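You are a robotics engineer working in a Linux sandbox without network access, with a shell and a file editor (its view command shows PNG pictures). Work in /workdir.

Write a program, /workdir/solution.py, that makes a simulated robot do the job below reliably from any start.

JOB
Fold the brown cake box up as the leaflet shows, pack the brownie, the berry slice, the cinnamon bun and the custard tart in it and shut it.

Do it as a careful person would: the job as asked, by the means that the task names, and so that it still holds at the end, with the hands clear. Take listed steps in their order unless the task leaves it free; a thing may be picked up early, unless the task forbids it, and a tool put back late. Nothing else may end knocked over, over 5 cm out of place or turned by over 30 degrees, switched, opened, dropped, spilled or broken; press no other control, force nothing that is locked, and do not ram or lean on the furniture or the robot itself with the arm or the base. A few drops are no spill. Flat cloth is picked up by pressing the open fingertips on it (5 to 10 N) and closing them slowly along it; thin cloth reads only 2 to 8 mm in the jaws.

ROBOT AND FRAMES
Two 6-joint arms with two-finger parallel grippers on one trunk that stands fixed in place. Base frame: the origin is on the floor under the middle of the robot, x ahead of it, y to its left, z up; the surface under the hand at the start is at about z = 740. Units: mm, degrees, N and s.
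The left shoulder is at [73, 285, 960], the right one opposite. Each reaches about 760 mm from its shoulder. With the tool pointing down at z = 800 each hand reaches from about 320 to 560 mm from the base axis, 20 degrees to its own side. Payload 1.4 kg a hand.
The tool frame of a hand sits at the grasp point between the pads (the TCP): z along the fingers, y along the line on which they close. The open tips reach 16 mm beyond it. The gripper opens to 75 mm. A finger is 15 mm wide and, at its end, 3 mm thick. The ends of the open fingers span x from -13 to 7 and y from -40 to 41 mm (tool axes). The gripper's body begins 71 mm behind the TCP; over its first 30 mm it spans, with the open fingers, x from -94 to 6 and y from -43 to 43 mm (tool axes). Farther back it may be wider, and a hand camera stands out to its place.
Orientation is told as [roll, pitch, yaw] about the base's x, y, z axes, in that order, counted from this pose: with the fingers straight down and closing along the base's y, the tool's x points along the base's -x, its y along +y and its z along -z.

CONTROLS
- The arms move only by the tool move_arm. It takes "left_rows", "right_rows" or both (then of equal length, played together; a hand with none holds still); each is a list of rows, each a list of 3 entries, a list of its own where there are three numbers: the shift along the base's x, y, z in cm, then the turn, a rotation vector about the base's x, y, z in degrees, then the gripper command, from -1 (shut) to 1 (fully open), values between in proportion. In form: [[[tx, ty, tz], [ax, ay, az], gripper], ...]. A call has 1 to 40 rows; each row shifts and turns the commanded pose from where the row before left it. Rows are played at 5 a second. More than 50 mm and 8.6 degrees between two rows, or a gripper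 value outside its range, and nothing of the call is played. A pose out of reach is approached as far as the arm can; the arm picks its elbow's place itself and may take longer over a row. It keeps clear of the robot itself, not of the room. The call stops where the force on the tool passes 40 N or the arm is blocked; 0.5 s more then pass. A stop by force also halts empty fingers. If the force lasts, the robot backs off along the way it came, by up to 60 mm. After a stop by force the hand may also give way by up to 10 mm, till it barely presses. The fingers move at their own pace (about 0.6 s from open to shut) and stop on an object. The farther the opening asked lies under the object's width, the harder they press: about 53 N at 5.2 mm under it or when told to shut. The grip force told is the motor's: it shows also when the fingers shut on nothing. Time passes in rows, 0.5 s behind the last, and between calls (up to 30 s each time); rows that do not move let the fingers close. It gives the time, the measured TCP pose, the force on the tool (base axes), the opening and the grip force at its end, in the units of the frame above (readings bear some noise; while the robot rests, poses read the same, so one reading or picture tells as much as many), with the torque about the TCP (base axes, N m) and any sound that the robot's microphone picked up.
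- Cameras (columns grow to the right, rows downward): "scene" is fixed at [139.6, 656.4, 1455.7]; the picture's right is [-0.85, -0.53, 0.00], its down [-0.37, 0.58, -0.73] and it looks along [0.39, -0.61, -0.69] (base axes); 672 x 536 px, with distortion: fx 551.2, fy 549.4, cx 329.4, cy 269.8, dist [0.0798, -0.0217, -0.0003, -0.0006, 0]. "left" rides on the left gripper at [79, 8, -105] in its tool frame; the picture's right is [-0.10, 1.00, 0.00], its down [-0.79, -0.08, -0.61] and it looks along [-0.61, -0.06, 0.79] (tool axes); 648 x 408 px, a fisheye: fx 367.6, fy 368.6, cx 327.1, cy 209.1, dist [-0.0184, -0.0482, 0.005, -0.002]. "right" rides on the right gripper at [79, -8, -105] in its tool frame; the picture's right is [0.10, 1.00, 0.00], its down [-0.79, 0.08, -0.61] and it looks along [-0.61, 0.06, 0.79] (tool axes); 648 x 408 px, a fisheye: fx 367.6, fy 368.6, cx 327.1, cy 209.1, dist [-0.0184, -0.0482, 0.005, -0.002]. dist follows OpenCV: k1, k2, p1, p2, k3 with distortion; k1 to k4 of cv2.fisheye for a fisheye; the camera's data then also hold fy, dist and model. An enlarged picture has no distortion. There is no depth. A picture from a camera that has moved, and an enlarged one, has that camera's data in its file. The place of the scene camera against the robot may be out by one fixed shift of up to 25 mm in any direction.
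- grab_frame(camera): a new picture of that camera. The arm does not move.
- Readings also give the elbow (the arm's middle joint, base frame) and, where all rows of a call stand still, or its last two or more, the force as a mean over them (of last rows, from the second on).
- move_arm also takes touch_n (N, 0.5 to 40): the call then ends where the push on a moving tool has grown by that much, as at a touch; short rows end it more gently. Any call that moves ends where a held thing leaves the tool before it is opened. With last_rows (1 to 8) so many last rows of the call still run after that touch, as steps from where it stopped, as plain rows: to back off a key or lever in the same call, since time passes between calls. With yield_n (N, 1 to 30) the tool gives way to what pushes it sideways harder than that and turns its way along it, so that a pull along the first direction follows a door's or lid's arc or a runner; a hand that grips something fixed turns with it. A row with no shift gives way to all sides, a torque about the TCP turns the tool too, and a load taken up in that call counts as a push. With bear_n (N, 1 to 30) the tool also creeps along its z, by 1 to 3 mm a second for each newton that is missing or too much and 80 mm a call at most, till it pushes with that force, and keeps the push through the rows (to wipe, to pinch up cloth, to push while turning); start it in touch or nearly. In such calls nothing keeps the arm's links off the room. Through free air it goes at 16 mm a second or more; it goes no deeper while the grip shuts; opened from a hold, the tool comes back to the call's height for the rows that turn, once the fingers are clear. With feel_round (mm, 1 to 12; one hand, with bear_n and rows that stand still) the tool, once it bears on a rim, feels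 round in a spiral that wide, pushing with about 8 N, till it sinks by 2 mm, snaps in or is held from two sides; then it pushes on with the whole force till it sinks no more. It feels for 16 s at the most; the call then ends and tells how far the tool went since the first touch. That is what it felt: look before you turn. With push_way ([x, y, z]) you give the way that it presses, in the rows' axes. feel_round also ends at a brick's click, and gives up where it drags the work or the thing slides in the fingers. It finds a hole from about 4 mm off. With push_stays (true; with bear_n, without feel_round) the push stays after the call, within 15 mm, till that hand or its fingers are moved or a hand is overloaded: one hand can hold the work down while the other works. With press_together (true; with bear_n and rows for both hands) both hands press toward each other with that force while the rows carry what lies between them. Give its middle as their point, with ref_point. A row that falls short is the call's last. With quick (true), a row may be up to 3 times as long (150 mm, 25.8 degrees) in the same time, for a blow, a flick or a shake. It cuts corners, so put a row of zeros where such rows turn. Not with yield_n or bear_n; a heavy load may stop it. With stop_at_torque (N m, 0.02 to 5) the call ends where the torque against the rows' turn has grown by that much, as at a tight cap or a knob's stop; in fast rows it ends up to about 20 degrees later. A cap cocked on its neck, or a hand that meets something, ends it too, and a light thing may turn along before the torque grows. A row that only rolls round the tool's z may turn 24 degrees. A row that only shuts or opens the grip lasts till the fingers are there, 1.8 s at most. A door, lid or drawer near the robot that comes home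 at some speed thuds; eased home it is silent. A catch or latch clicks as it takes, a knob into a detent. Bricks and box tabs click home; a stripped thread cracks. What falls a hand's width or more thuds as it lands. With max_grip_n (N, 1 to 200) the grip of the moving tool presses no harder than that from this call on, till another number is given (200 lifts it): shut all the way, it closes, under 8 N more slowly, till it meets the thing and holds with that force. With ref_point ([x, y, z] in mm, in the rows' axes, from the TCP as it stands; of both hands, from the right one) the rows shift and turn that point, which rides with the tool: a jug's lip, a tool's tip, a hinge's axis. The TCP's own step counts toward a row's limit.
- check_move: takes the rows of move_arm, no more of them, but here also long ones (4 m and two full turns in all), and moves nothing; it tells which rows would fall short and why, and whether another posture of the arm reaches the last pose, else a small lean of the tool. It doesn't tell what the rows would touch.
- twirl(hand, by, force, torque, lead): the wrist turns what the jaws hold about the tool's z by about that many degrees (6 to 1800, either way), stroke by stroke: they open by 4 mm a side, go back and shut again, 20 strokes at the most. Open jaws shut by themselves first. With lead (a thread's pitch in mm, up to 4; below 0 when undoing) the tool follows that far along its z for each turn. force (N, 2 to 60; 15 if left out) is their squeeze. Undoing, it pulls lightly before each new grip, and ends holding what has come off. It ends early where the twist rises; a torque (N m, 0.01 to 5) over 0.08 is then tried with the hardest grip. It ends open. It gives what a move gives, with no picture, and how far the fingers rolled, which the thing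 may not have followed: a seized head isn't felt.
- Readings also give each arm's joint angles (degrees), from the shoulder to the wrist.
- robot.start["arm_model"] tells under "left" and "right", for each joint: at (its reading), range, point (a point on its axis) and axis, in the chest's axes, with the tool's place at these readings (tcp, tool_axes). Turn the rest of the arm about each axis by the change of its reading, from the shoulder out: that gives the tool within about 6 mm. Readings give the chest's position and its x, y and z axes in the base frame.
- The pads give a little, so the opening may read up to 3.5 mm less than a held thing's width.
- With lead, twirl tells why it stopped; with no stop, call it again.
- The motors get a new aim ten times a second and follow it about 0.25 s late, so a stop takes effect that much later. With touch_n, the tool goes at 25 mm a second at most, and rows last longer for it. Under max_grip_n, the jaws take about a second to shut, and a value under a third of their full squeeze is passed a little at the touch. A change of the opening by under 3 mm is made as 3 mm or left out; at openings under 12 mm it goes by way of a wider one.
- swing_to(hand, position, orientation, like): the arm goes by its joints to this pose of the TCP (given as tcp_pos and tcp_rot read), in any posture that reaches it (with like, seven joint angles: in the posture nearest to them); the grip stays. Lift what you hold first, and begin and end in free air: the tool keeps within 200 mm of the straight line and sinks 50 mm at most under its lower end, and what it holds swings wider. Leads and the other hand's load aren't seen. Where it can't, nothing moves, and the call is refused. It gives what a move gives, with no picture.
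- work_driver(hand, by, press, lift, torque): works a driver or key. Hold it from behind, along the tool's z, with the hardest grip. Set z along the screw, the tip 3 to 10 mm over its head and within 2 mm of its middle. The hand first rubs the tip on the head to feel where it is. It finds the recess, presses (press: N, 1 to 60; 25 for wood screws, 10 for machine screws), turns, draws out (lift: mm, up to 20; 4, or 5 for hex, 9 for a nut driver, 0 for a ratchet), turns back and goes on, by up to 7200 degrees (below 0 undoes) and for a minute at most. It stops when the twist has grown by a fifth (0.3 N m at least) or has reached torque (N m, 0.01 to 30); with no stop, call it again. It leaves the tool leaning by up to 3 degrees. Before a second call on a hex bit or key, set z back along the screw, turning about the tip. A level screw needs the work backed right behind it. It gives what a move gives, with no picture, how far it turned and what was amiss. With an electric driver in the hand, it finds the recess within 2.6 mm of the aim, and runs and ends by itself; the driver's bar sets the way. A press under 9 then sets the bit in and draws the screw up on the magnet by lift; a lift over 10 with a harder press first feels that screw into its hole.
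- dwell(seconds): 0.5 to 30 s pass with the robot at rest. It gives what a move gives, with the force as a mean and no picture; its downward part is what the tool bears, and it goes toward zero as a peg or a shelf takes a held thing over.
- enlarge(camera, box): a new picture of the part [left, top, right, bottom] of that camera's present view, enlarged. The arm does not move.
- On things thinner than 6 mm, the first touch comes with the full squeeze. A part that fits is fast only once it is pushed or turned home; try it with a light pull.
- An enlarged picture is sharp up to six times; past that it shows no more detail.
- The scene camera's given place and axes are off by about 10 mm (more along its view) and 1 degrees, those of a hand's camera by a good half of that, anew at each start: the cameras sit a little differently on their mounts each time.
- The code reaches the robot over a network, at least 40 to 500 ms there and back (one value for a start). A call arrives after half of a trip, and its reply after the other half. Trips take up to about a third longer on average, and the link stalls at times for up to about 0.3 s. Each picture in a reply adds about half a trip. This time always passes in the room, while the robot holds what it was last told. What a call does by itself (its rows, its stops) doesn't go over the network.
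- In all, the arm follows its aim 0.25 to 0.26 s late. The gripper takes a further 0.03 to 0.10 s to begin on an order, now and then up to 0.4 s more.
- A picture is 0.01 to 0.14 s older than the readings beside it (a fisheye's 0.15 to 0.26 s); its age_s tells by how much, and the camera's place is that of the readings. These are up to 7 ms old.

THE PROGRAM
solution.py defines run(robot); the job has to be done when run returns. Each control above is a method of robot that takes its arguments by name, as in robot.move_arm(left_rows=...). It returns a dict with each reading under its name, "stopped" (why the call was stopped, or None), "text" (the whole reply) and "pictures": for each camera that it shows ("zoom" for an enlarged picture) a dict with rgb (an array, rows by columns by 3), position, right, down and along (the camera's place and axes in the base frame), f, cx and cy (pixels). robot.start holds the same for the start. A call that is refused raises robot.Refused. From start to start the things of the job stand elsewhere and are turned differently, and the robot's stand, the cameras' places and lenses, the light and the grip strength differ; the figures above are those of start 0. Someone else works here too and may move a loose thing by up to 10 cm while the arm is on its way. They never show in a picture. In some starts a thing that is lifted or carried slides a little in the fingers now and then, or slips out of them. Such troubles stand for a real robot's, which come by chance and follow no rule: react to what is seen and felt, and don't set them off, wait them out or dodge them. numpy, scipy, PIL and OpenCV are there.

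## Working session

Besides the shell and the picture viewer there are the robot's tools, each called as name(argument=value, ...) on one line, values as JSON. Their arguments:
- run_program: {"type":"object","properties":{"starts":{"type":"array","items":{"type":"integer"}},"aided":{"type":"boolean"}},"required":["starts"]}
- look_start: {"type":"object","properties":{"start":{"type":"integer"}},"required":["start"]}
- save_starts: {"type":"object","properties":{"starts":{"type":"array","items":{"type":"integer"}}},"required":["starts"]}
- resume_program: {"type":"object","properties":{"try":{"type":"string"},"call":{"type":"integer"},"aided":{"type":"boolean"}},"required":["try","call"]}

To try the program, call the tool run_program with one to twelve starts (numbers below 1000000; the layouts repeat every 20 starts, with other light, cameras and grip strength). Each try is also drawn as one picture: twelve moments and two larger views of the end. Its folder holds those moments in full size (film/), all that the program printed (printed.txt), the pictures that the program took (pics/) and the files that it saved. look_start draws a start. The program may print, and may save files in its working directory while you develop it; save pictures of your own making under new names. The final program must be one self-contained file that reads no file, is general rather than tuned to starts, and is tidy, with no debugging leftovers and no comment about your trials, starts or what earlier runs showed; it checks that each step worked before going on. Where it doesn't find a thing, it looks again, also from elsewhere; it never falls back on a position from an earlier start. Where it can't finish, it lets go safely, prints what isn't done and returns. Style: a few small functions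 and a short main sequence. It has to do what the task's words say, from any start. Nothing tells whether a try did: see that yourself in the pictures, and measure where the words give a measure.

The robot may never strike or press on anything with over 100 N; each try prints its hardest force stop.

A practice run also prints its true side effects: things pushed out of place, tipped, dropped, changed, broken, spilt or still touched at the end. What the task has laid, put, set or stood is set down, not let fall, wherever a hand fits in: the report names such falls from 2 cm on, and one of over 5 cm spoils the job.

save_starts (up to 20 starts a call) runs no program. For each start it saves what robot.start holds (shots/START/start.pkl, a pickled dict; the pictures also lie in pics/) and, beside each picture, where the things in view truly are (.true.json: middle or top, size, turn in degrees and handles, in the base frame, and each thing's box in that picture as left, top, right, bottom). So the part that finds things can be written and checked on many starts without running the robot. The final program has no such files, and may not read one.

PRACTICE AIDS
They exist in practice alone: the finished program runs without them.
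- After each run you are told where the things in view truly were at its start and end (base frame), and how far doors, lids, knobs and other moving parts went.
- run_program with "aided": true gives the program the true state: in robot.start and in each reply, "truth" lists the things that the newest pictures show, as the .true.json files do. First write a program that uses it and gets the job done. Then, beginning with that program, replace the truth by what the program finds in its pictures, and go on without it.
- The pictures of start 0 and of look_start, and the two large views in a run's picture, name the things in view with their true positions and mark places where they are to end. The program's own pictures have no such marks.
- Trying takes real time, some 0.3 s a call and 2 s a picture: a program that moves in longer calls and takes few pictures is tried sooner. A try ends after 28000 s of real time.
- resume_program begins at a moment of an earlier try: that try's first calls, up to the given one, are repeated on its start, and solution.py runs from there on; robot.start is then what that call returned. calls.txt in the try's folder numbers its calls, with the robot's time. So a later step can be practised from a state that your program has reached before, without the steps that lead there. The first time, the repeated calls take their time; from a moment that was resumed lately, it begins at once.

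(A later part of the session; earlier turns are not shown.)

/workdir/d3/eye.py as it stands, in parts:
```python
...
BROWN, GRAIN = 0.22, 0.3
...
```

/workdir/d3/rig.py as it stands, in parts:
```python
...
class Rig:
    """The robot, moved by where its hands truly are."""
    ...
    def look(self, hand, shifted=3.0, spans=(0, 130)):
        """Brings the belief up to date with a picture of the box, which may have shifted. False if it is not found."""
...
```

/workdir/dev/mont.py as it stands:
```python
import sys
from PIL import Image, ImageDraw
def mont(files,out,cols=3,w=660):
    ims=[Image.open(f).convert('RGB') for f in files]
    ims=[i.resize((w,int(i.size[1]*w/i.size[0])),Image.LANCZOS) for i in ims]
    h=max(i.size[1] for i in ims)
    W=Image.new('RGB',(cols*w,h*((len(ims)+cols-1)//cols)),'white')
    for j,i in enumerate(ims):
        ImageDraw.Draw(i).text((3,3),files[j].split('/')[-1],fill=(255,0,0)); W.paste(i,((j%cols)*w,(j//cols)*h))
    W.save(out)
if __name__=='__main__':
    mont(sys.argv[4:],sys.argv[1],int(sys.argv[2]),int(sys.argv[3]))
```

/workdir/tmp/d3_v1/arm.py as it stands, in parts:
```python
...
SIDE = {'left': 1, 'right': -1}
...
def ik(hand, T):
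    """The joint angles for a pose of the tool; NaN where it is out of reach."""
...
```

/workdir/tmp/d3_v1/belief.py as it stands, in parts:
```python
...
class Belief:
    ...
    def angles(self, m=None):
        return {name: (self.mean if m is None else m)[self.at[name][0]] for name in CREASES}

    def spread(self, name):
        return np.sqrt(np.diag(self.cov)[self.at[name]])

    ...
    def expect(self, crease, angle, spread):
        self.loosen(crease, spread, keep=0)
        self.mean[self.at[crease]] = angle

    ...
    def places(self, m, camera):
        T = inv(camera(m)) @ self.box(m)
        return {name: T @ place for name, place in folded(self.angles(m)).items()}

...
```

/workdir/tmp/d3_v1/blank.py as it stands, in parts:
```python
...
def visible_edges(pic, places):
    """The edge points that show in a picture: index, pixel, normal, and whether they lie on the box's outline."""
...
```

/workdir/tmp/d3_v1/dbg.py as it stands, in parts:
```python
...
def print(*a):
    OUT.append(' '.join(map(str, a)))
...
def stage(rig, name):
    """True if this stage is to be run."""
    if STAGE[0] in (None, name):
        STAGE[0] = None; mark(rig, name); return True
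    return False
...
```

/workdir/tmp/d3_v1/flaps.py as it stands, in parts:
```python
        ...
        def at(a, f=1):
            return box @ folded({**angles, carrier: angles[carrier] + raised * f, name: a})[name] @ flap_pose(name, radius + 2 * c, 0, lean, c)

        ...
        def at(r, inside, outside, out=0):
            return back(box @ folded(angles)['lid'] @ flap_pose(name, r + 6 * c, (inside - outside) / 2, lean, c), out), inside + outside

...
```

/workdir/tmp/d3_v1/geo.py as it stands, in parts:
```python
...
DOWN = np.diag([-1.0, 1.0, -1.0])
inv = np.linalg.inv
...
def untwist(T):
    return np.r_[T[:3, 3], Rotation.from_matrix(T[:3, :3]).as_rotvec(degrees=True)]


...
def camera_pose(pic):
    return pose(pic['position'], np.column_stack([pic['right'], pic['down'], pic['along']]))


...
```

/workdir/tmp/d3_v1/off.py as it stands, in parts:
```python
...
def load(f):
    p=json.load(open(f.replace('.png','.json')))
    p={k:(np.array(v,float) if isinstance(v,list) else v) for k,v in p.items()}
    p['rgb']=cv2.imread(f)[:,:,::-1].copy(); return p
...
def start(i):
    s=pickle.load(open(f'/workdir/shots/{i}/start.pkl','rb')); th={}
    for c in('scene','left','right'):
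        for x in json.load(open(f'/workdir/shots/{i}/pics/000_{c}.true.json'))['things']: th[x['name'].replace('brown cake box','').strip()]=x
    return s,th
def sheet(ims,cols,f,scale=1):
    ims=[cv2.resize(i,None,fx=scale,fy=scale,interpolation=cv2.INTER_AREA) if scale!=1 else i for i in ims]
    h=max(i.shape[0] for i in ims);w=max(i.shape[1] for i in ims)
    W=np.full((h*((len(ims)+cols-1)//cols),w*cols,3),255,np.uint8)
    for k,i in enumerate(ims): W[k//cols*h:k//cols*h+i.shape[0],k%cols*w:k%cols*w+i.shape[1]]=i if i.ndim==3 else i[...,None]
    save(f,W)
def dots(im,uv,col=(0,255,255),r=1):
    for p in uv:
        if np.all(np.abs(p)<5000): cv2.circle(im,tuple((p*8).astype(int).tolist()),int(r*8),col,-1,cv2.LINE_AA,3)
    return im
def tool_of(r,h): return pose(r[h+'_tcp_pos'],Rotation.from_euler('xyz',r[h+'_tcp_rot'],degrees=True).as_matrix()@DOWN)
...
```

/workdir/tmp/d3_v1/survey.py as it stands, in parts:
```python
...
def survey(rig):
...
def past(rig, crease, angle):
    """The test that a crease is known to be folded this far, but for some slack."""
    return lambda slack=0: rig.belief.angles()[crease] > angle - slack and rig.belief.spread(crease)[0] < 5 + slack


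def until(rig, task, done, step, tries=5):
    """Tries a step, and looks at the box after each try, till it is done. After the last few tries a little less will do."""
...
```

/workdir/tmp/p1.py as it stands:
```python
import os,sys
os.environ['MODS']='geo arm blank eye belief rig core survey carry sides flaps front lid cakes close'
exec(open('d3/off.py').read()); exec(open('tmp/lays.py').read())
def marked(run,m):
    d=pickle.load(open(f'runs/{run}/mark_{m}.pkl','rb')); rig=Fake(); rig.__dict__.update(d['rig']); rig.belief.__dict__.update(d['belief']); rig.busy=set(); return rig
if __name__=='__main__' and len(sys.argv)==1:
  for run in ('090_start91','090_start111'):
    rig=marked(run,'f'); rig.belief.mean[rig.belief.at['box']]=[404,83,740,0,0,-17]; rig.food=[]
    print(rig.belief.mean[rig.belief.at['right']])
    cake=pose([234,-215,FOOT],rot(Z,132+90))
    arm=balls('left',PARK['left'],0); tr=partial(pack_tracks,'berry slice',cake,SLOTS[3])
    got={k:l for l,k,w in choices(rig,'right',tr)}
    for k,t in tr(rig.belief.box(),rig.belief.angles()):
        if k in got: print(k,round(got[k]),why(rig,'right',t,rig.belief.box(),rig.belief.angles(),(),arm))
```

View /workdir/tmp/v.png

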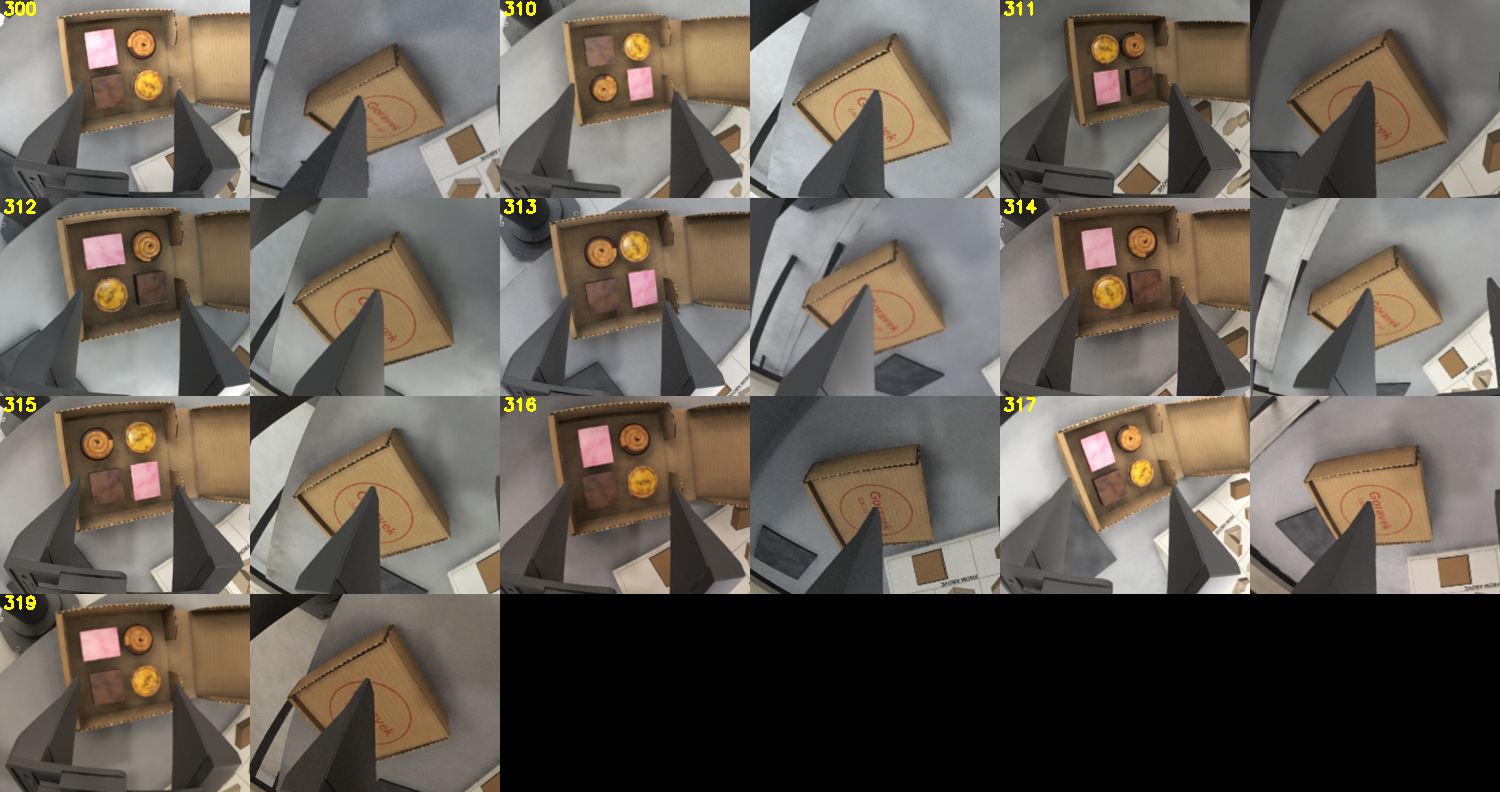

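```bash
cd /workdir/runs/095_start318/pics && python3 ../../../dev/mont.py /workdir/tmp/a.png 3 500 000_left.png 005_left.png 021_left.png 040_left.png 043_left.png 212_left.png 214_left.png 365_left.png 368_left.png; cd /workdir; cat d3/e2.py d3/mk.sh d3/tr.sh; cat d3/dbg.py
```

```text
def trial(rig):
    if stage(rig, 'a'):
        survey(rig)
        raise_sides(rig)
    if stage(rig, 'b'):
        fold_ears(rig)
    if stage(rig, 'c'):
        raise_front(rig)
    if stage(rig, 'd'):
        raise_lid(rig)
    if stage(rig, 'e'):
        fold_lid_flaps(rig)
    if stage(rig, 'f'):
        pack_cakes(rig)
    if stage(rig, 'g'):
        shut_box(rig)
    stage(rig, 'h')
#!/bin/bash
# mk.sh [-r mark.pkl] files...
R=""; if [ "$1" = "-r" ]; then R=$(realpath $2); shift 2; fi
cd /workdir/d3; cat geo.py arm.py blank.py eye.py belief.py rig.py core.py survey.py "$@" dbg.py > ../solution.py
if [ -n "$R" ]; then python3 -c "
import base64,zlib,pickle,sys
b=open('$R','rb').read(); print('RESUME =',base64.b64encode(zlib.compress(b))); print('resume at call',pickle.loads(b)['n'],file=sys.stderr)" >> ../solution.py; fi
python3 -m py_compile ../solution.py
#!/bin/bash
# tr.sh RUN from-pattern
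sed -n "/$2/,\$p" /workdir/runs/$1/trace.txt | cut -c1-${3:-130} | tr '\n' '~' | sed 's/~    */ → /g' | tr '~' '\n'


import pickle
np.set_printoptions(precision=1, suppress=True, linewidth=200)
LOG = []
import builtins
OUT = []
def print(*a):
    OUT.append(' '.join(map(str, a)))
TRUE = {}
NAMES = {'front wall': 'front', 'wall top': 'rim', 'inner wall': 'inner', 'back wall': 'back', 'lid': 'lid', 'lid flap': 'tuck'}
for _n, _s in (('left', -1), ('right', 1)):
    NAMES.update({_n + ' side': ('side', _s), _n + ' front ear': ('ear', _s, -1), _n + ' back ear': ('ear', _s, 1), _n + ' lid wing': ('wing', _s)})
def short(k): return k if isinstance(k, str) else k[0] + ''.join('-+'[s > 0] for s in k[1:])
def take(r):
    for t in r.get('truth') or []:
        n = t['name'].replace('brown cake box', '').strip()
        TRUE[NAMES.get(n, n or 'box')] = t
def tang(k): return TRUE.get(k, {}).get('now', np.nan)
def tstr(r=None):
    if r: take(r)
    b = TRUE.get('box', {})
    return 'T[%s %s%s %s]' % (' '.join('%.0f' % v for v in b.get('centre', [])), b.get('yaw'), ' tilt%s' % b['tilt'] if b.get('tilt') else '', changed('T', {k: t['now'] for k, t in TRUE.items() if 'now' in t}))
SEEN = {}
def changed(kind, d):
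    out = [(k, a) for k, a in d.items() if abs(a - SEEN.get((kind, k), 0)) > 2]
    SEEN.update({(kind, k): a for k, a in out})
    return ' '.join('%s=%.0f' % (short(k), a) for k, a in out)
def bstr(b, m=None):
    x = (b.mean if m is None else m)[b.at['box']]
    return 'B[%.0f %.0f %.1f %.1f %s]' % (*x[:3], x[5], changed('B', b.angles(m)))
def compare(b):
    out = [(k, a) for k, a in b.angles().items() if abs(a - SEEN.get(('C', k), 0)) > 3 or abs(a - tang(k)) > 4]
    SEEN.update({('C', k): a for k, a in out})
    x, t = b.mean[b.at['box']], TRUE.get('box', {})
    off = np.r_[x[:2], x[5]] - [*t.get('centre', [0, 0])[:2], t.get('yaw', 0)]
    print('    ', *['%s=%.0f/%.0f' % (short(k), a, tang(k)) for k, a in out], *['?' + short(k) for k in b.unsure()], '' if np.abs(off * [1, 1, 4]).max() < 18 else 'OFF %s' % off.round())
def note(rig, ways):
    take(rig.last)
    odd = [re.sub(r' \(the readings.*|; the commanded pose is now the measured one|, approached as far as the arm can| on the tool passed its limit| \((left|right) hand\)', '', l)[:130] for l in rig.last['text'].split('\n') if not l.startswith(('left_', 'right_', 'chest', 'clock', 'stops so')) and 'joints allow' not in l and 'left the tool' not in l]
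    if odd: print('  ! %.0f' % rig.last['clock'], odd)
    LOG.append({'r': {k: v for k, v in rig.last.items() if k != 'pictures'}, 'cmd': dict(rig.command)})
def noted(rig, name, pic, camera, belief, span):
    mean, (matched, sought) = belief.mean, belief.score
    take(rig.last)
    im = pic['rgb'].copy()
    i, uv, n, outline = visible_edges(pic, rig.belief.places(mean, camera))
    for p, o in zip(uv, outline): cv2.circle(im, tuple((p * 8).astype(int).tolist()), 8, (0, 255, 255) if o else (255, 0, 0), -1, cv2.LINE_AA, 3)
    k = len(LOG); cv2.imwrite('v%03d_%s.jpg' % (k, name), im[:, :, ::-1])
    LOG.append({'r': {k: v for k, v in rig.last.items() if k != 'pictures'}, 'pic': {k: v for k, v in pic.items() if k not in ('grey', 'brown', 'clear', 'colour')}, 'cam': name, 'mean': mean, 'prior': (rig.belief.mean.copy(), rig.belief.cov.copy()), 'clear': np.packbits(pic['clear']), 'span': span, 'score': belief.score, 'mount': dict(rig.mount), 'told': rig.told, 'true': dict(TRUE)})
    if VERBOSE or sought > 40 and matched < 0.5 * sought and rig.slate is not None: print('  v%03d %s %d/%d' % (k, name, matched, sought), bstr(rig.belief, mean), tstr())
def noted_cakes(views, labels, cakes):
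    k = len(LOG); pic, cam = views[-1]
    LOG.append({'r': LOG[-1]['r'], 'cakes': cakes, 'cmd': None, 'views': [({a: v for a, v in p.items() if a not in ('grey', 'brown', 'clear', 'colour')}, np.packbits(p['clear']), c) for p, c in views], 'true': dict(TRUE)})
    im = pic['rgb'].copy()
    for name, C in cakes.items():
        s = CAKES[name]
        P = np.array([[a * s[0] / 2, b * s[1] / 2, 22] for a, b in ((1, 1), (1, -1), (-1, -1), (-1, 1))]) if len(s) > 1 else np.array([[27 * np.cos(a), 27 * np.sin(a), 22] for a in np.arange(0, 6.3, 0.3)])
        cv2.polylines(im, [(project(pic, apply(inv(cam) @ C, P)) * 8).astype(np.int32)], True, (0, 255, 255), 1, cv2.LINE_AA, 3)
    cv2.imwrite('c%03d.jpg' % k, im[:, :, ::-1])
def trace(rig, l, r):
    TRACE.append('| L%d,%d %d R%d,%d %d: %.0f/%.0f/%.0f%s' % (*l.tip(1), l.push()[0], *r.tip(), r.push()[0], tang('back'), tang('lid'), tang('tuck'), ' TILT%s' % TRUE['box']['tilt'] if TRUE['box'].get('tilt') else ''))
def snap(rig, *names):
    rig.robot.grab_frame(camera='left'); rig.robot.grab_frame(camera='scene'); rig.robot.enlarge(camera='scene', box=[190, 30, 390, 190]); fine(*names); tell(rig, 'left')
def in_box():
    b = TRUE['box']; T = inv(pose(b['centre'], rot(Z, b['yaw'])))
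    print('    true:', *['%s %s %.0f%s' % (n[:3], apply(T, TRUE[n]['centre']).round().astype(int), TRUE[n]['yaw'] - b['yaw'], ' TILT%s' % TRUE[n]['tilt'] if TRUE[n].get('tilt') else '') for n in CAKES if n in TRUE])
VERBOSE = False
SAID = [None]
def said(*a):
    if a[1:] != SAID[0]: print(*a)
    SAID[0] = a[1:]
def tell(rig, hand, what=''):
    r = rig.last
    print('  ' + what, apply(inv(rig.belief.box()) @ rig.tool(hand), TIP).round(), 'w%.1f/%.0f' % (r[hand + '_width'], r[hand + '_gripper_force']), 'F', (rig.push(hand) @ rig.belief.box()[:3, :3]).round(), tstr())
def fine(*names): print('     ', ' '.join('%s=%.1f' % (short(k), tang(k)) for k in names))
def tips(rig, h):
    T = inv(rig.belief.box()) @ rig.tool(h); w = rig.width(h)
    return np.round(apply(T, [[0, -w / 2, 16], [0, w / 2, 16]]), 1)
def say(rig, h, what=''):
    r = rig.last
    print(what, '%.0fs' % r['clock'], h[0], *tips(rig, h), 'w%.1f/%.0fN' % (r[h + '_width'], r[h + '_gripper_force']), 'F', np.round(-np.array(r[h + '_ft_force']) @ rig.belief.box()[:3, :3]), tstr())
class Counted:
    def __init__(s, robot, n): s.r, s.n, s.start, s.Refused = robot, n, robot.start, robot.Refused
    def __getattr__(s, k):
        def f(**kw):
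            out = getattr(s.r, k)(**kw); s.n += 1; take(out); return out
        return f
def mark(rig, name):
    d = {k: v for k, v in rig.__dict__.items() if k not in ('robot', 'belief', 'last', 'view')}
    pickle.dump({'rig': d, 'belief': rig.belief.__dict__, 'last': {k: v for k, v in rig.last.items() if k != 'pictures'}, 'n': rig.robot.n, 'name': name, 'true': TRUE}, open('mark_%s.pkl' % name, 'wb'))
    print('== mark', name, 'call', rig.robot.n, '%.0fs' % rig.last['clock'], tstr())
STAGE = [None]
def stage(rig, name):
    """True if this stage is to be run."""
    if STAGE[0] in (None, name):
        STAGE[0] = None; mark(rig, name); return True
    return False
def run(robot):
    take(robot.start)
    if 'RESUME' in globals():
        import base64, zlib
        d = pickle.loads(zlib.decompress(base64.b64decode(RESUME)))
        rig = Rig.__new__(Rig); rig.clicks = 0; rig.last_key = rig.failed_key = None; rig.mount_fit = dict.fromkeys(SIDE, 1); rig.__dict__.update(d['rig']); f = rig.__dict__.pop('furniture', None); rig.__dict__.update(dict(food=f[:1], leaflet=f[1:], cakes={}) if f else {}); rig.belief = Belief(); rig.belief.__dict__.update(d['belief'])
        rig.last, rig.robot, STAGE[0] = d['last'], Counted(robot, d['n']), d['name']; TRUE.update(d['true'])
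    else: rig = Rig(Counted(robot, 0))
    try: trial(rig)
    except Exception as e:
        import traceback; print('CRASH', repr(e), [(f.name, f.lineno) for f in traceback.extract_tb(e.__traceback__)][2:], tstr())
    finally:
        pickle.dump(LOG, open('log.pkl', 'wb')); open('trace.txt', 'w').write('\n'.join(OUT) + '\n')
        builtins.print(*[' '.join(l.split()[2:6:3]) for l in OUT if l.startswith('==')], '|', sum(l.startswith('Another') for l in OUT), 'retries', *[l[:200] for l in OUT if l.startswith('CRASH')])
```

View /workdir/tmp/a.png

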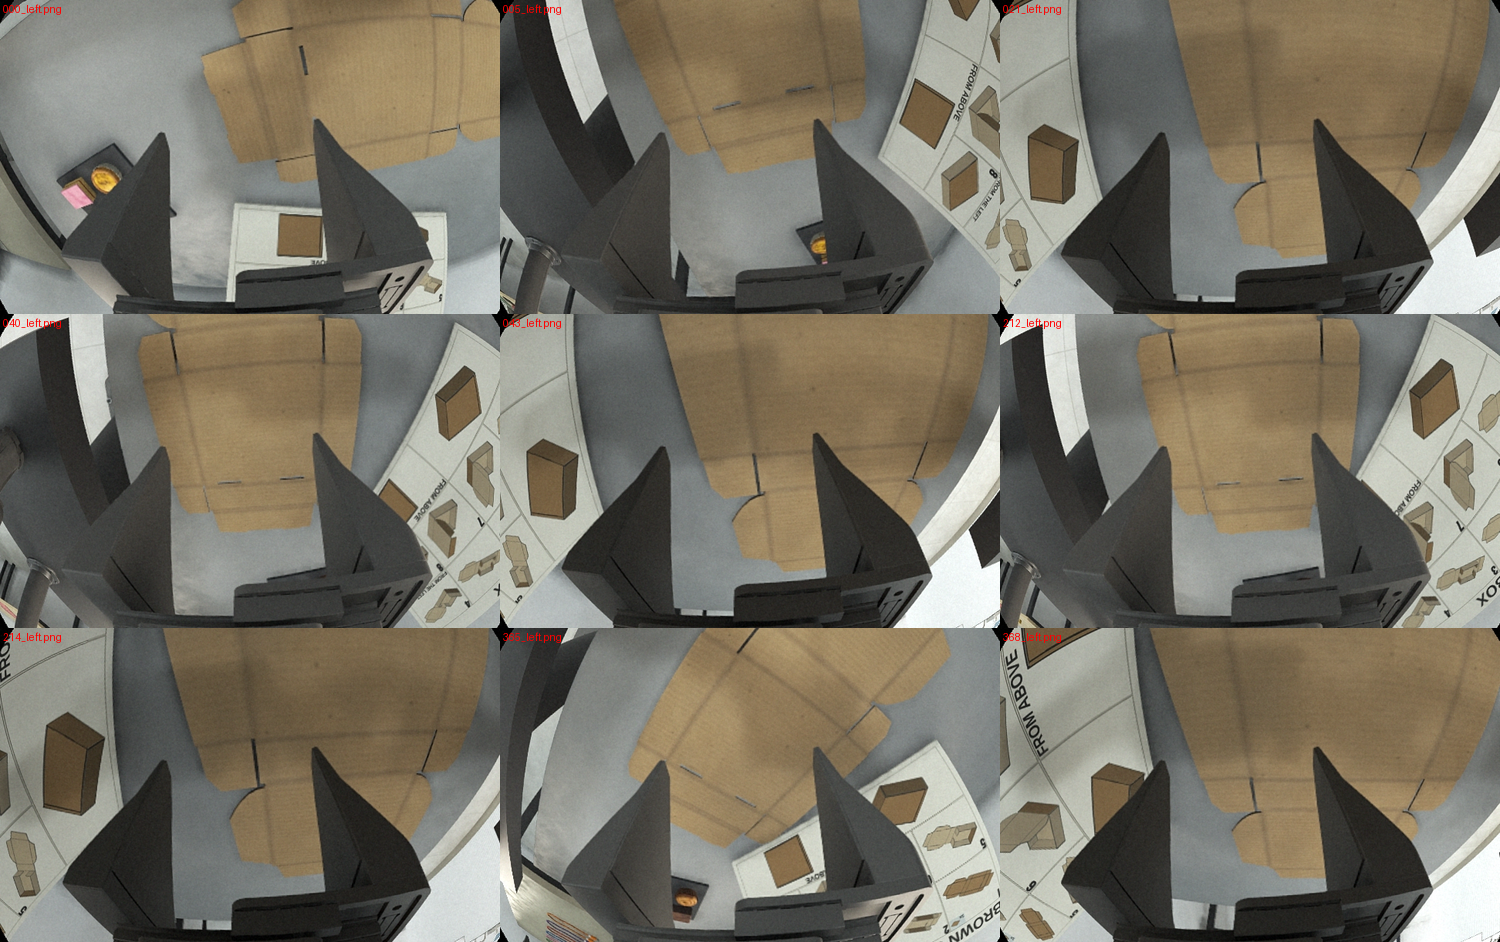

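```bash
cd /workdir && cat > d3/e4.py <<'E'


def trial(rig):
    global VERBOSE
    VERBOSE = True
    if stage(rig, 'a'):
        survey(rig)
    if stage(rig, 's'):
        print(rig.belief.mean[rig.belief.at['left']], rig.mount_fit, untwist(inv(rig.told['left']) @ rig.mount['left']))
        until(rig, 'raise the right side wall', past(rig, ('side', 1), 66), partial(bite, rig, 1), 4)
    stage(rig, 'h')
E
d3/mk.sh carry.py sides.py flaps.py e4.py; cat d3/arm.py
```

```text
# ---------------------------------------------------------------- the arms

SIDE = {'left': 1, 'right': -1}
OTHER = {'left': 'right', 'right': 'left'}
LOW, HIGH = np.array([-148, -88, 2, -88, 2, -118.0]), np.array([173, 118, 175, 88, 178, 118.0])
STIFFNESS = np.array([4000, 6000, 6000, 350, 330, 200.0])  # N mm a degree
UPPER, FORE, CRANK, WRIST = 264.0, 245.0, 60.0, 74.0
TCP = np.array([44.0, 0, 166.3])


def chain(hand, q):
    """The tool's pose, and a point and the axis of each joint."""
    s, q = SIDE[hand], np.radians(q)
    e = np.array([np.cos(q[0]), -s * np.sin(q[0]), 0])
    n, foot = np.array([-e[1], e[0], 0]), np.array([60.0, 300.0 * s, 960.0])
    upper, fore, crank, d, up = (np.sin(a) * e + np.cos(a) * Z for a in (q[1], q[1] + q[2], q[1] + q[2] - np.pi / 2, q[1:4].sum(), q[1:4].sum() - np.pi / 2))
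    shoulder = foot + 20 * e
    elbow = shoulder + UPPER * upper
    wrist = elbow + FORE * fore + CRANK * crank
    centre, b = wrist + WRIST * d, s * (q[4] - np.pi / 2)
    z = np.cos(b) * d + np.sin(b) * n
    y0 = np.cos(b) * n - np.sin(b) * d
    y, x = np.cos(q[5]) * y0 - s * np.sin(q[5]) * up, -np.cos(q[5]) * up - s * np.sin(q[5]) * y0
    R = np.column_stack([x, y, z])
    return pose(centre + R @ TCP, R), np.array([foot, shoulder, elbow, wrist, centre, centre]), np.array([-s * Z, n, n, n, s * up, -s * z])


def fk(hand, q):
    return chain(hand, q)[0]


def ik(hand, T):
    """The joint angles for a pose of the tool; NaN where it is out of reach."""
    s, R = SIDE[hand], T[:3, :3]
    w = T[:3, 3] - R @ TCP - [60, 300 * s, 960]
    turn = np.arctan2(w[1], w[0])
    e, n = np.array([np.cos(turn), np.sin(turn), 0]), np.array([-np.sin(turn), np.cos(turn), 0])
    pitch, b = np.arctan2(-R[2, 2], R[:, 2] @ e), np.arcsin(np.clip(R[:, 2] @ n, -1, 1))
    pitch += 2 * np.pi * (pitch < -2)
    d, up = np.cos(pitch) * e - np.sin(pitch) * Z, np.sin(pitch) * e + np.cos(pitch) * Z
    r, h = (w - WRIST * d) @ e - 20, w[2] - WRIST * d[2]
    far, fore = np.hypot(r, h), np.hypot(FORE, CRANK)
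    if not 30 < far < UPPER + fore - 1:
        return np.full(6, np.nan)
    a1 = np.arctan2(h, r) + np.arccos((UPPER**2 + far**2 - fore**2) / (2 * UPPER * far))
    a2 = np.arctan2(h - UPPER * np.sin(a1), r - UPPER * np.cos(a1)) - np.arctan2(CRANK, FORE)
    roll = np.arctan2(R[:, 1] @ up, R[:, 1] @ (np.cos(b) * n - np.sin(b) * d))
    return np.degrees([-s * turn, np.pi / 2 - a1, a1 - a2, pitch + a2, np.pi / 2 + s * b, -s * roll])


def torques(hand, q, force, at):
    """Joint torques (N mm) for a force at a point of the tool."""
    T, points, axes = chain(hand, q)
    return np.cross(axes, apply(T, at) - points) @ force


def hand_balls(hand, width):
    """Balls (x, y, z, radius) that cover the gripper, in the tool's frame."""
    finger = np.array([[0, 1.5, 12, 5], [-6, 2.5, 0, 9], [-8, 4, -18, 12], [-6, 9, -40, 14], [-30, 7, -38, 13], [-8, 11, -60, 16], [-38, 10, -60, 15], [-70, 8, -64, 14]])
    half = np.vstack([finger + [0, width / 2, 0, 0], [[x, 28, -88, 24] for x in (-12, -45, -78)]])
    middle = [[-44, 0, z, 33] for z in (-115, -145, -170)] + [[-88, 0, -115, 22], [79, 8 * SIDE[hand], -108, 22], [45, 0, -125, 12], [12, 0, -135, 12]]
    return np.vstack([half, half * [1, -1, 1, 1], middle])


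def balls(hand, q, width, tool=None):
    """Balls that cover the gripper and the arm, in the base frame; tool is its true pose, if that is known."""
    T, (_, shoulder, elbow, wrist, centre, _), axes = chain(hand, q)
    b, up = hand_balls(hand, width), SIDE[hand] * axes[4]
    b[:, :3] = apply(T if tool is None else tool, b[:, :3])
    links = [apply(T, [-88, 0, -115]), centre + 45 * up, (centre + wrist) / 2 + 25 * up, *np.linspace(wrist, elbow, 6), *np.linspace(elbow, shoulder, 5)[1:4]]
    return np.vstack([b, np.c_[links, [22, 36, 34, 40] + [42] * 8]])


def gap(a, b):
    return (np.linalg.norm(a[:, None, :3] - b[None, :, :3], axis=2) - a[:, None, 3] - b[None, :, 3]).min()


def block(low, high, T=np.eye(4)):
    """A block as a solid: nine bounding planes."""
    return np.vstack([np.c_[np.eye(3), np.negative(high)], np.c_[-np.eye(3), low]])[np.arange(9) % 6] @ inv(T)


BODY = [block([-100, -440, 772], [170, 440, 846]), block([0, 240, 838], [120, 360, 1000]), block([0, -360, 838], [120, -240, 1000])]
CHEST = np.array([[x, y, 825, 22] for x in range(0, 151, 25) for y in range(-425, 426, 25)])


def clearance(b, solids):
    """The least distance between balls and solids."""
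    return ((np.reshape(solids, (-1, 9, 4)) @ np.c_[b[:, :3], np.ones(len(b))].T).max(1) - b[:, 3]).min(initial=999)


def in_range(q):
    return np.clip(q, LOW + 1, HIGH - 1)


def margin(q):
    """Degrees to the nearest end of a joint's range; the tool's roll may fall a little short."""
    return np.nan_to_num((np.minimum(q - LOW, HIGH - q) + [0, 0, 0, 0, 0, 2]).min(), nan=-99)
```

run_program(starts=[318], aided=true)

```text
start 318: the program ran to its end; ended at 171 s after 75 calls; force stops 0; side effects: none; picture: runs/096_start318/film.png
truly, at the start (base frame, mm): brown cake box middle [376.0, 256.0, 741.0], turned 8.0 degrees; brownie middle [597.0, -202.0, 759.0], turned -157.0 degrees; brown cake box inside top [376.0, 258.0, 743.0], turned 8.0 degrees; berry slice middle [513.0, -233.0, 759.0], turned -163.0 degrees; cinnamon bun middle [564.0, -114.0, 761.0], turned -140.0 degrees; custard tart middle [482.0, -145.0, 759.0], turned -160.0 degrees; brown cake box left front ear middle [281.0, 124.0, 741.0], turned to -0.0 degrees (shut 90.0, open 0.0); brown cake box wall top middle [396.0, 111.0, 741.0], turned to -0.0 degrees (shut 90.0, open 0.0); brown cake box front wall middle [392.0, 140.0, 741.0], turned to -0.0 degrees (shut 90.0, open 0.0); brown cake box inner wall middle [400.0, 83.0, 741.0], turned to 0.0 degrees (shut 90.0, open 0.0); brown cake box left side middle [265.0, 241.0, 741.0], turned to 0.0 degrees (shut 90.0, open 0.0); brown cake box right front ear middle [503.0, 155.0, 741.0], turned to -0.0 degrees (shut 90.0, open 0.0); brown cake box right side middle [487.0, 271.0, 741.0], turned to 0.0 degrees (shut 90.0, open 0.0); brown cake box left back ear middle [249.0, 356.0, 741.0], turned to 0.0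 degrees (shut 90.0, open 0.0); brown cake box back wall middle [360.0, 372.0, 741.0], turned to -0.0 degrees (shut 90.0, open 0.0); brown cake box right back ear middle [471.0, 387.0, 741.0], turned to 0.0 degrees (shut 90.0, open 0.0)
truly, at the end (base frame, mm): brown cake box middle [369.0, 255.0, 742.0], turned 8.0 degrees; brownie middle [597.0, -202.0, 759.0], turned -157.0 degrees; brown cake box inside top [369.0, 256.0, 743.0], turned 8.0 degrees; berry slice middle [513.0, -233.0, 759.0], turned -163.0 degrees; cinnamon bun middle [564.0, -114.0, 761.0], turned -140.0 degrees; custard tart middle [482.0, -145.0, 759.0], turned -160.0 degrees; brown cake box back wall middle [354.0, 371.0, 741.0], turned to -0.0 degrees (shut 90.0, open 0.0); brown cake box right back ear middle [460.0, 385.0, 756.0], turned to 0.0 degrees (shut 90.0, open 0.0); brown cake box left back ear middle [243.0, 355.0, 742.0], turned to 0.1 degrees (shut 90.0, open 0.0); brown cake box lid middle [339.0, 482.0, 741.0], turned to -0.0 degrees (shut 90.0, open 0.0); brown cake box right side middle [476.0, 269.0, 756.0], turned to 35.7 degrees (shut 90.0, open 0.0); brown cake box left side middle [258.0, 240.0, 742.0], turned to 0.0 degrees (shut 90.0, open 0.0); brown cake box right lid wing middle [439.0, 499.0, 742.0], turned to 0.0 degrees (shut 90.0, open 0.0); brown cake box left lid wing middle [237.0, 471.0, 742.0], turned to 0.0 degrees (shut 90.0, open 0.0); brown cake box front wall middle [385.0, 138.0, 742.0], turned to 0.0 degrees (shut 90.0, open 0.0); brown cake box lid flap middle [324.0, 588.0, 742.0], turned to 0.0 degrees (shut 90.0, open 0.0)
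truly, parts that move: brown cake box left front ear turns from 90 (shut) to 0 (open) degrees: -0 at the start, -0 to -0 on the way, -0 at the end; brown cake box wall top turns from 90 (shut) to 0 (open) degrees: -0 at the start, -0 to -0 on the way, -0 at the end; brown cake box front wall turns from 90 (shut) to 0 (open) degrees: -0 at the start, -0 to 0.1 on the way, 0 at the end; brown cake box inner wall turns from 90 (shut) to 0 (open) degrees: 0 at the start, 0 to 0 on the way, -0 at the end; brown cake box left side turns from 90 (shut) to 0 (open) degrees: 0 at the start, 0 to 0 on the way, 0 at the end; brown cake box right front ear turns from 90 (shut) to 0 (open) degrees: -0 at the start, -0 to -0 on the way, 0 at the end; brown cake box right side turns from 90 (shut) to 0 (open) degrees: 0 at the start, 0 to 71.9 on the way, 35.7 at the end; brown cake box left back ear turns from 90 (shut) to 0 (open) degrees: 0 at the start, 0 to 0.1 on the way, 0.1 at the end
a 0s s 32s | 0 retries CRASH Trouble('could not raise the right side wall') [('until', 1113)] T[369 255 742 8.0 ]
```

```bash
cd /workdir && cp tmp/final_v2.py solution.py; cat runs/096_start318/trace.txt; for r in runs/09[012]_*; do echo -n "${r:5} "; grep -a "^  bite" $r/trace.txt | sed 's/  bite \(-*[0-9]*\):.*/\1/' | tr '\n' ' '; echo; done
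```

```text
== mark a call 0 0s T[376 256 741 8.0 ]
  v000 left 110/112 B[379 252 740.3 9.0 ] T[376 256 741 8.0 ]
  v003 left 101/101 B[379 252 740.6 8.4 ] T[376 256 741 8.0 ]
  v005 left 137/138 B[379 251 740.7 7.7 ] T[376 256 741 8.0 ]
  v007 left 51/52 B[378 250 740.6 7.5 ] T[376 256 741 8.0 ]
  v010 right 0/0 B[378 250 740.6 7.5 ] T[376 256 741 8.0 ]
  v011 right 0/32 B[378 250 740.6 7.5 ] T[376 256 741 8.0 ]
  v013 right 72/72 B[379 255 740.4 8.1 ] T[376 256 741 8.0 ]
edge 185.0 slate [ 540.4 -177.1   25.4] 1 (np.True_, np.True_, np.True_, np.False_, np.True_) B[379 255 740.4 8.1 ]
== mark s call 13 32s T[376 256 741 8.0 ]
[-0.5 -0.5  0.  -0.9 -1.9 -1.4  0.6  1.6 -0.4] {'left': np.float64(0.89), 'right': np.float64(1.0)} [ 6.4  1.9  5.1  0.1  0.2 -0.1]
  room 36 (0, -1, 10)
  v016 left 138/144 B[381 257 740.3 8.1 ] T[376 256 741 8.0 ]
  bite -0: (-3.0) (-3.1 -25N) (-3.1) (-3.3 -26N) 26 9 9
  v033 left 137/140 B[383 257 740.4 8.2 side+=8] T[380 256 742 8.0 side+=9]
     side+=8/9 
  v035 left 128/138 B[386 257 739.9 8.3 ] T[380 256 742 8.0 ]
  bite 8: 31 42 45
  v047 left 158/158 B[383 256 740.0 8.2 side+=23] T[380 255 742 8.0 side+=19]
     side+=23/19 
  v049 left 144/148 B[385 256 739.7 8.5 side+=18] T[380 255 742 8.0 ]
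  bite 18: 45 58 57
  v060 left 151/155 B[373 256 739.6 7.9 side+=26] T[370 255 742 8.0 side+=28]
     
  v062 left 134/139 B[375 256 739.4 7.7 ] T[370 255 742 8.0 ]
  bite 26: 54 67 72
  v075 left 127/130 B[373 256 739.4 7.7 side+=37] T[369 255 742 8.0 side+=36]
     side+=37/36 
CRASH Trouble('could not raise the right side wall') [('until', 1113)] T[369 255 742 8.0 ]
090_start100 -0 4 11 26 36 60 0 14 21 34 63 
090_start110 0 0 13 25 35 61 -0 1 1 5 20 29 35 62 69 
090_start111 -0 12 25 37 62 0 10 24 35 60 
090_start115 0 21 33 41 -0 4 12 24 34 42 63 
090_start116 -0 22 34 56 0 21 30 38 61 
090_start66 0 7 23 33 63 0 15 17 23 33 58 
090_start75 0 20 33 32 55 -0 21 31 37 59 71 
090_start76 17 32 42 0 16 30 38 63 
090_start78 -0 12 22 32 62 0 15 26 33 41 59 69 
090_start91 -0 18 31 43 0 22 33 44 71 
091_start120 -0 1 4 18 28 40 60 -0 17 27 39 59 70 
091_start121 -0 15 27 39 62 -0 21 33 63 
091_start122 0 19 31 40 -0 16 29 33 44 69 
091_start123 -0 18 30 42 -0 18 27 33 37 61 70 
091_start124 -0 23 34 59 0 19 31 44 
091_start125 0 13 25 39 60 0 23 29 39 61 
091_start128 -0 12 26 35 58 -0 21 30 40 53 70 
091_start129 0 22 33 43 -0 21 28 38 62 
091_start131 -0 17 30 43 0 21 31 42 65 
091_start134 0 22 34 44 -0 22 35 44 71 
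091_start137 -0 -0 17 31 37 -0 14 27 36 60 
091_start139 0 1 13 26 31 41 -0 5 19 27 38 61 
092_start120 -0 -0 4 15 27 36 58 0 18 24 36 62 70 
092_start122 0 21 31 38 62 -0 20 29 38 62 
092_start128 -0 -0 0 10 23 34 60 0 21 25 32 38 56 
092_start134 0 22 35 42 61 -0 24 35 39 65 
092_start137 -0 0 0 15 30 40 64 -0 21 34 42 66 
092_start139 0 18 33 41 60 -0 4 22 36 60 
092_start146 -0 20 37 42 -0 18 28 38 45 69 
092_start147 -0 19 39 63 2 20 30 35 40 61 
092_start152 -0 29 40 0 1 3 20 30 38 62 70 
092_start153 0 22 36 58 -0 20 31 38 65 
```

```bash
cd /workdir && ls runs/095_start318 runs/095_start318/film; sed -n 1,75p runs/095_start318/calls.txt | awk '{printf "%s:%s%s ",$1,$2,($4=="grab_frame"?"G":"")}'; echo; cat > tmp/rp.py <<'E'
exec(open('tmp/p1.py').read().split("if __name__")[0])
import glob
run=sys.argv[1]
s,_=start(0)
told={h:inv(tool_of(s,h))@camera_pose(s['pictures'][h]) for h in SIDE}
def readings(h,p):
    T=camera_pose(p)@inv(told[h]); q=ik(h,T)
    return {h+'_tcp_pos':T[:3,3],h+'_tcp_rot':Rotation.from_matrix(T[:3,:3]@DOWN.T).as_euler('xyz',degrees=True),h+'_joint angles':np.insert(q,2,0),h+'_width':75}
class R:
    def __init__(s):
        P={h:load(f'runs/{run}/pics/000_{h}.png') for h in SIDE}; s.start={'pictures':P,**readings('left',P['left']),**readings('right',P['right'])}
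    def grab_frame(s,camera): return {'pictures':{camera:s.p},**readings(camera,s.p)}
def noted(rig,name,pic,camera,belief,span):
    x=belief.mean[belief.at['box']]
    print(F[-13:],span,belief.score[0],belief.score[1],x[[0,1,2,5]],'side %.0f±%.0f'%(belief.angles()['side',1],belief.spread(('side',1))[0]),belief.mean[belief.at['left']])
np.set_printoptions(precision=1)
r=R(); rig=Rig(r)
print(rig.mount_fit,untwist(inv(rig.told['left'])@rig.mount['left']))
fs=sorted(glob.glob(f'runs/{run}/pics/*.png'))[3:]
for i,F in enumerate(fs[:int(sys.argv[2])]):
    h=F.split('_')[-1][:-4]; r.p=load(F)
    if i==0: rig.look(h,spans=(250,))
    elif i<6: rig.look(h,shifted=0)
    elif i%2==0: rig.look(h)
    else:
        rig.belief.expect(('side',1),min(rig.belief.angles()['side',1]+15,85),18); rig.look(h,10)
    if i==5: print(rig.mount_fit,untwist(inv(rig.told['left'])@rig.mount['left']))
E
python3 tmp/rp.py 095_start318 44
```

```text
runs/095_start318:
calls.txt
film
film.png
pics
printed.txt
solution.py

runs/095_start318/film:
00_0s.png
01_32s.png
02_79s.png
03_107s.png
04_135s.png
05_184s.png
06_262s.png
07_327s.png
08_409s.png
09_507s.png
10_715s.png
11_808s.png
1:0.5G 2:6.0 3:10.1 4:10.2G 5:12.9 6:13.1G 7:17.1 8:17.3G 9:22.7 10:27.3 11:27.5G 12:32.0 13:32.2G 14:36.2 15:40.0 16:40.2G 17:42.7 18:43.6 19:44.5 20:45.8 21:46.7 22:47.9 23:48.8 24:49.7 25:56.0 26:58.1 27:60.0 28:61.1 29:65.3 30:71.6 31:71.9G 32:78.8 33:79.0G 34:81.4 35:82.3 36:83.3 37:84.6 38:85.5 39:86.4 40:87.3 41:88.4 42:90.5 43:92.6 44:94.5 45:96.4 46:100.3 47:106.6 48:106.8G 49:113.7 50:113.9G 51:116.2 52:117.1 53:118.2 54:119.2 55:120.1 56:122.2 57:124.3 58:126.1 59:127.8 60:129.4 61:130.9 62:135.2 63:141.6 64:141.8G 65:148.7 66:148.9G 67:151.2 68:152.1 69:153.0 70:154.3 71:155.4 72:157.6 73:159.7 74:161.5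 75:162.6 
{'left': np.float64(0.89), 'right': np.float64(1.0)} [ 6.2  2.1  5.   0.1  0.2 -0.1]
/001_left.png 250 110 112 [378.9 251.7 740.3   9.1] side 0±0 [ 0.  -0.2 -0.2 -1.2 -1.2 -0.   0.  -0.  -0.2]
/005_left.png 0 102 102 [378.6 251.6 740.5   8.6] side 0±0 [ 0.  -0.4 -0.1 -1.  -1.5 -0.4 -0.  -0.  -0.3]
/008_left.png 0 139 139 [378.4 250.8 740.7   7.7] side 0±0 [ 0.  -0.6  0.  -0.8 -1.8 -1.1 -0.  -0.  -0.4]
/010_left.png 0 51 52 [378.5 250.5 740.5   7.5] side -0±0 [ 0.  -0.5  0.1 -1.  -1.8 -1.4 -0.  -0.  -0.3]
014_right.png 0 0 0 [378.5 250.5 740.5   7.5] side -0±0 [ 0.  -0.5  0.1 -1.  -1.8 -1.4 -0.  -0.  -0.3]
014_right.png 130 0 32 [378.5 250.5 740.5   7.5] side -0±0 [ 0.  -0.5  0.1 -1.  -1.8 -1.4 -0.  -0.  -0.3]
017_right.png 0 71 71 [380.  255.6 740.4   8.2] side -0±0 [-0.6 -0.5  0.1 -1.  -1.8 -1.4  0.9  1.5 -0.2]
{'left': np.float64(0.89), 'right': np.float64(1.0)} [ 6.2  2.1  5.   0.1  0.2 -0.1]
/021_left.png 0 134 146 [381.3 258.  740.2   8.1] side -0±0 [-0.7 -0.5  0.1 -1.  -1.9 -1.5  1.   1.5 -0. ]
/040_left.png 0 139 141 [384.  257.3 740.3   8. ] side 3±2 [-0.7 -0.5  0.1 -1.  -1.9 -1.5  1.   1.6 -0.2]
/043_left.png 0 139 145 [386.5 257.2 740.    7.8] side 2±1 [-0.7 -0.5  0.2 -1.1 -1.9 -1.5  1.1  1.6  0.1]
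/062_left.png 0 119 128 [388.6 257.1 740.    8.3] side 38±2 [-0.7 -0.5  0.2 -1.1 -2.  -1.6  1.1  1.6  0. ]
/065_left.png 0 104 120 [391.4 256.8 739.7   8.2] side 38±2 [-0.7 -0.4  0.2 -1.2 -2.  -1.6  1.1  1.6  0.3]
/082_left.png 0 125 133 [391.7 257.  739.7   8.2] side 39±2 [-0.7 -0.4  0.2 -1.2 -2.  -1.6  1.1  1.6  0.3]
/085_left.png 0 103 119 [395.  257.4 739.3   8.4] side 38±2 [-0.7 -0.3  0.2 -1.4 -1.9 -1.6  1.   1.6  0.6]
/101_left.png 0 126 134 [397.4 257.4 739.3   8.6] side 39±2 [-0.7 -0.3  0.2 -1.4 -2.  -1.6  1.   1.6  0.5]
/104_left.png 0 104 119 [399.8 257.2 739.    8.5] side 38±2 [-0.7 -0.2  0.2 -1.4 -2.  -1.6  1.   1.6  0.7]
/121_left.png 0 119 129 [402.9 257.4 739.1   8.6] side 40±2 [-0.7 -0.2  0.2 -1.4 -2.  -1.6  1.   1.6  0.7]
/124_left.png 0 103 119 [405.2 257.1 738.8   8.5] side 39±2 [-0.7 -0.1  0.2 -1.5 -2.  -1.7  1.   1.6  0.8]
/140_left.png 0 124 132 [406.3 257.2 738.9   8.5] side 39±2 [-0.7 -0.2  0.2 -1.5 -2.  -1.7  1.   1.6  0.8]
/142_left.png 0 105 118 [408.3 257.  738.7   8.5] side 39±2 [-0.7 -0.1  0.2 -1.5 -2.  -1.7  1.   1.6  0.9]
/158_left.png 0 125 135 [413.5 256.7 738.7   8.8] side 39±2 [-0.7 -0.1  0.2 -1.5 -2.  -1.7  1.   1.6  0.9]
/160_left.png 0 103 118 [415.4 256.9 738.6   8.9] side 38±2 [-0.7 -0.1  0.2 -1.6 -2.  -1.7  1.   1.6  1. ]
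/174_left.png 0 121 132 [417.  256.7 738.6   8.9] side 39±2 [-0.7 -0.1  0.2 -1.6 -2.  -1.7  1.   1.6  1. ]
/176_left.png 0 104 118 [419.2 256.9 738.4   8.9] side 38±2 [-0.7 -0.   0.2 -1.6 -2.  -1.8  1.   1.6  1.1]
/193_left.png 0 124 132 [429.3 257.  738.5   8.7] side 40±2 [-0.7 -0.1  0.2 -1.6 -2.  -1.8  1.   1.6  1. ]
/196_left.png 0 108 118 [432.1 256.9 738.3   8.8] side 38±2 [-0.7  0.   0.2 -1.7 -2.  -1.8  1.   1.6  1.2]
/212_left.png 0 126 135 [433.8 257.1 738.3   8.6] side 39±2 [-0.7  0.   0.1 -1.6 -2.  -1.8  1.   1.6  1.1]
/214_left.png 0 99 117 [435.5 258.3 738.2   8.8] side 38±2 [-0.7  0.   0.2 -1.7 -2.  -1.8  1.   1.6  1.3]
/229_left.png 0 103 125 [435.5 258.2 738.2   7.5] side 58±1 [-0.7  0.   0.1 -1.7 -2.  -1.8  1.   1.6  1.2]
/232_left.png 0 83 119 [437.4 259.9 738.    8. ] side 58±1 [-0.7  0.1  0.2 -1.7 -2.  -1.8  1.   1.6  1.4]
/250_left.png 0 104 129 [438.2 258.2 738.    6.6] side 58±1 [-0.7  0.1  0.2 -1.7 -2.  -1.8  1.   1.6  1.3]
/252_left.png 0 84 118 [438.8 258.9 738.    6.8] side 59±1 [-0.7  0.1  0.2 -1.7 -2.  -1.8  1.1  1.6  1.4]
/268_left.png 0 107 131 [440.9 259.3 738.    5.7] side 59±1 [-0.7  0.1  0.2 -1.7 -2.  -1.8  1.1  1.6  1.3]
/270_left.png 0 60 93 [442.6 260.8 738.    6.6] side 59±1 [-0.7  0.   0.2 -1.8 -2.  -1.8  1.1  1.6  1.4]
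/288_left.png 0 104 129 [445.3 260.7 738.    4.9] side 59±1 [-0.7  0.   0.2 -1.8 -2.  -1.8  1.1  1.6  1.4]
/291_left.png 0 60 94 [447.1 261.6 737.9   5.4] side 59±1 [-0.7  0.   0.3 -1.8 -2.  -1.8  1.1  1.6  1.4]
/306_left.png 0 106 129 [447.3 261.3 737.9   4.3] side 58±1 [-0.7  0.   0.3 -1.8 -2.  -1.8  1.1  1.6  1.4]
/309_left.png 0 61 94 [449.5 262.6 737.8   4.9] side 57±1 [-0.7  0.   0.3 -1.8 -2.  -1.8  1.1  1.6  1.5]
/327_left.png 0 98 121 [446.9 261.7 737.8   4.2] side 57±1 [-0.7  0.   0.3 -1.8 -2.  -1.8  1.1  1.6  1.5]
/330_left.png 0 62 96 [448.7 262.7 737.7   5. ] side 56±1 [-0.7  0.   0.3 -1.9 -2.  -1.8  1.1  1.6  1.6]
/345_left.png 0 105 126 [449.2 261.6 737.7   3.2] side 58±1 [-0.7  0.   0.3 -1.9 -2.  -1.8  1.1  1.6  1.5]
/348_left.png 0 61 93 [451.1 263.4 737.7   4.1] side 58±1 [-0.7  0.   0.4 -1.9 -2.  -1.8  1.1  1.6  1.6]
/365_left.png 0 112 136 [451.5 261.  737.7   3.3] side 72±1 [-0.7 -0.   0.4 -1.9 -2.  -1.8  1.1  1.6  1.6]
/368_left.png 0 79 118 [459.6 259.7 737.    4.6] side 70±1 [-0.6  0.1  0.5 -2.1 -2.  -1.7  1.   1.6  2. ]
/373_left.png 0 110 136 [452.7 261.8 737.    3.7] side 69±1 [-0.6  0.1  0.5 -2.1 -2.  -1.7  1.   1.6  2. ]
```

```bash
cd /workdir && python3 - <<'E'
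s=open('tmp/rp.py').read()
s=s.replace("np.set_printoptions(precision=1)","""    im=pic['rgb'].copy(); i,uv,n,o=visible_edges(pic,belief.places(belief.mean,camera)); dots(im,uv[o]); dots(im,uv[~o],(255,0,0))
    t=pic['brown']/(pic['grey']+10); IMS[F.split('/')[-1][:3]]=[im,cv2.applyColorMap(np.clip(t*400+40,0,255).astype(np.uint8),cv2.COLORMAP_JET)[:,:,::-1],((t>BROWN)*255).astype(np.uint8)]
IMS={}
np.set_printoptions(precision=1)""")
s+="\nif len(sys.argv)>3: sheet([i for k in sys.argv[3:] for i in IMS[k]],3,'tmp/a.png',0.8)\n"
open('tmp/rp.py','w').write(s)
E
python3 tmp/rp.py 095_start318 11 040 062 065 | tail -3
```

```text
/043_left.png 0 139 145 [386.5 257.2 740.    7.8] side 2±1 [-0.7 -0.5  0.2 -1.1 -1.9 -1.5  1.1  1.6  0.1]
/062_left.png 0 119 128 [388.6 257.1 740.    8.3] side 38±2 [-0.7 -0.5  0.2 -1.1 -2.  -1.6  1.1  1.6  0. ]
/065_left.png 0 104 120 [391.4 256.8 739.7   8.2] side 38±2 [-0.7 -0.4  0.2 -1.2 -2.  -1.6  1.1  1.6  0.3]
```

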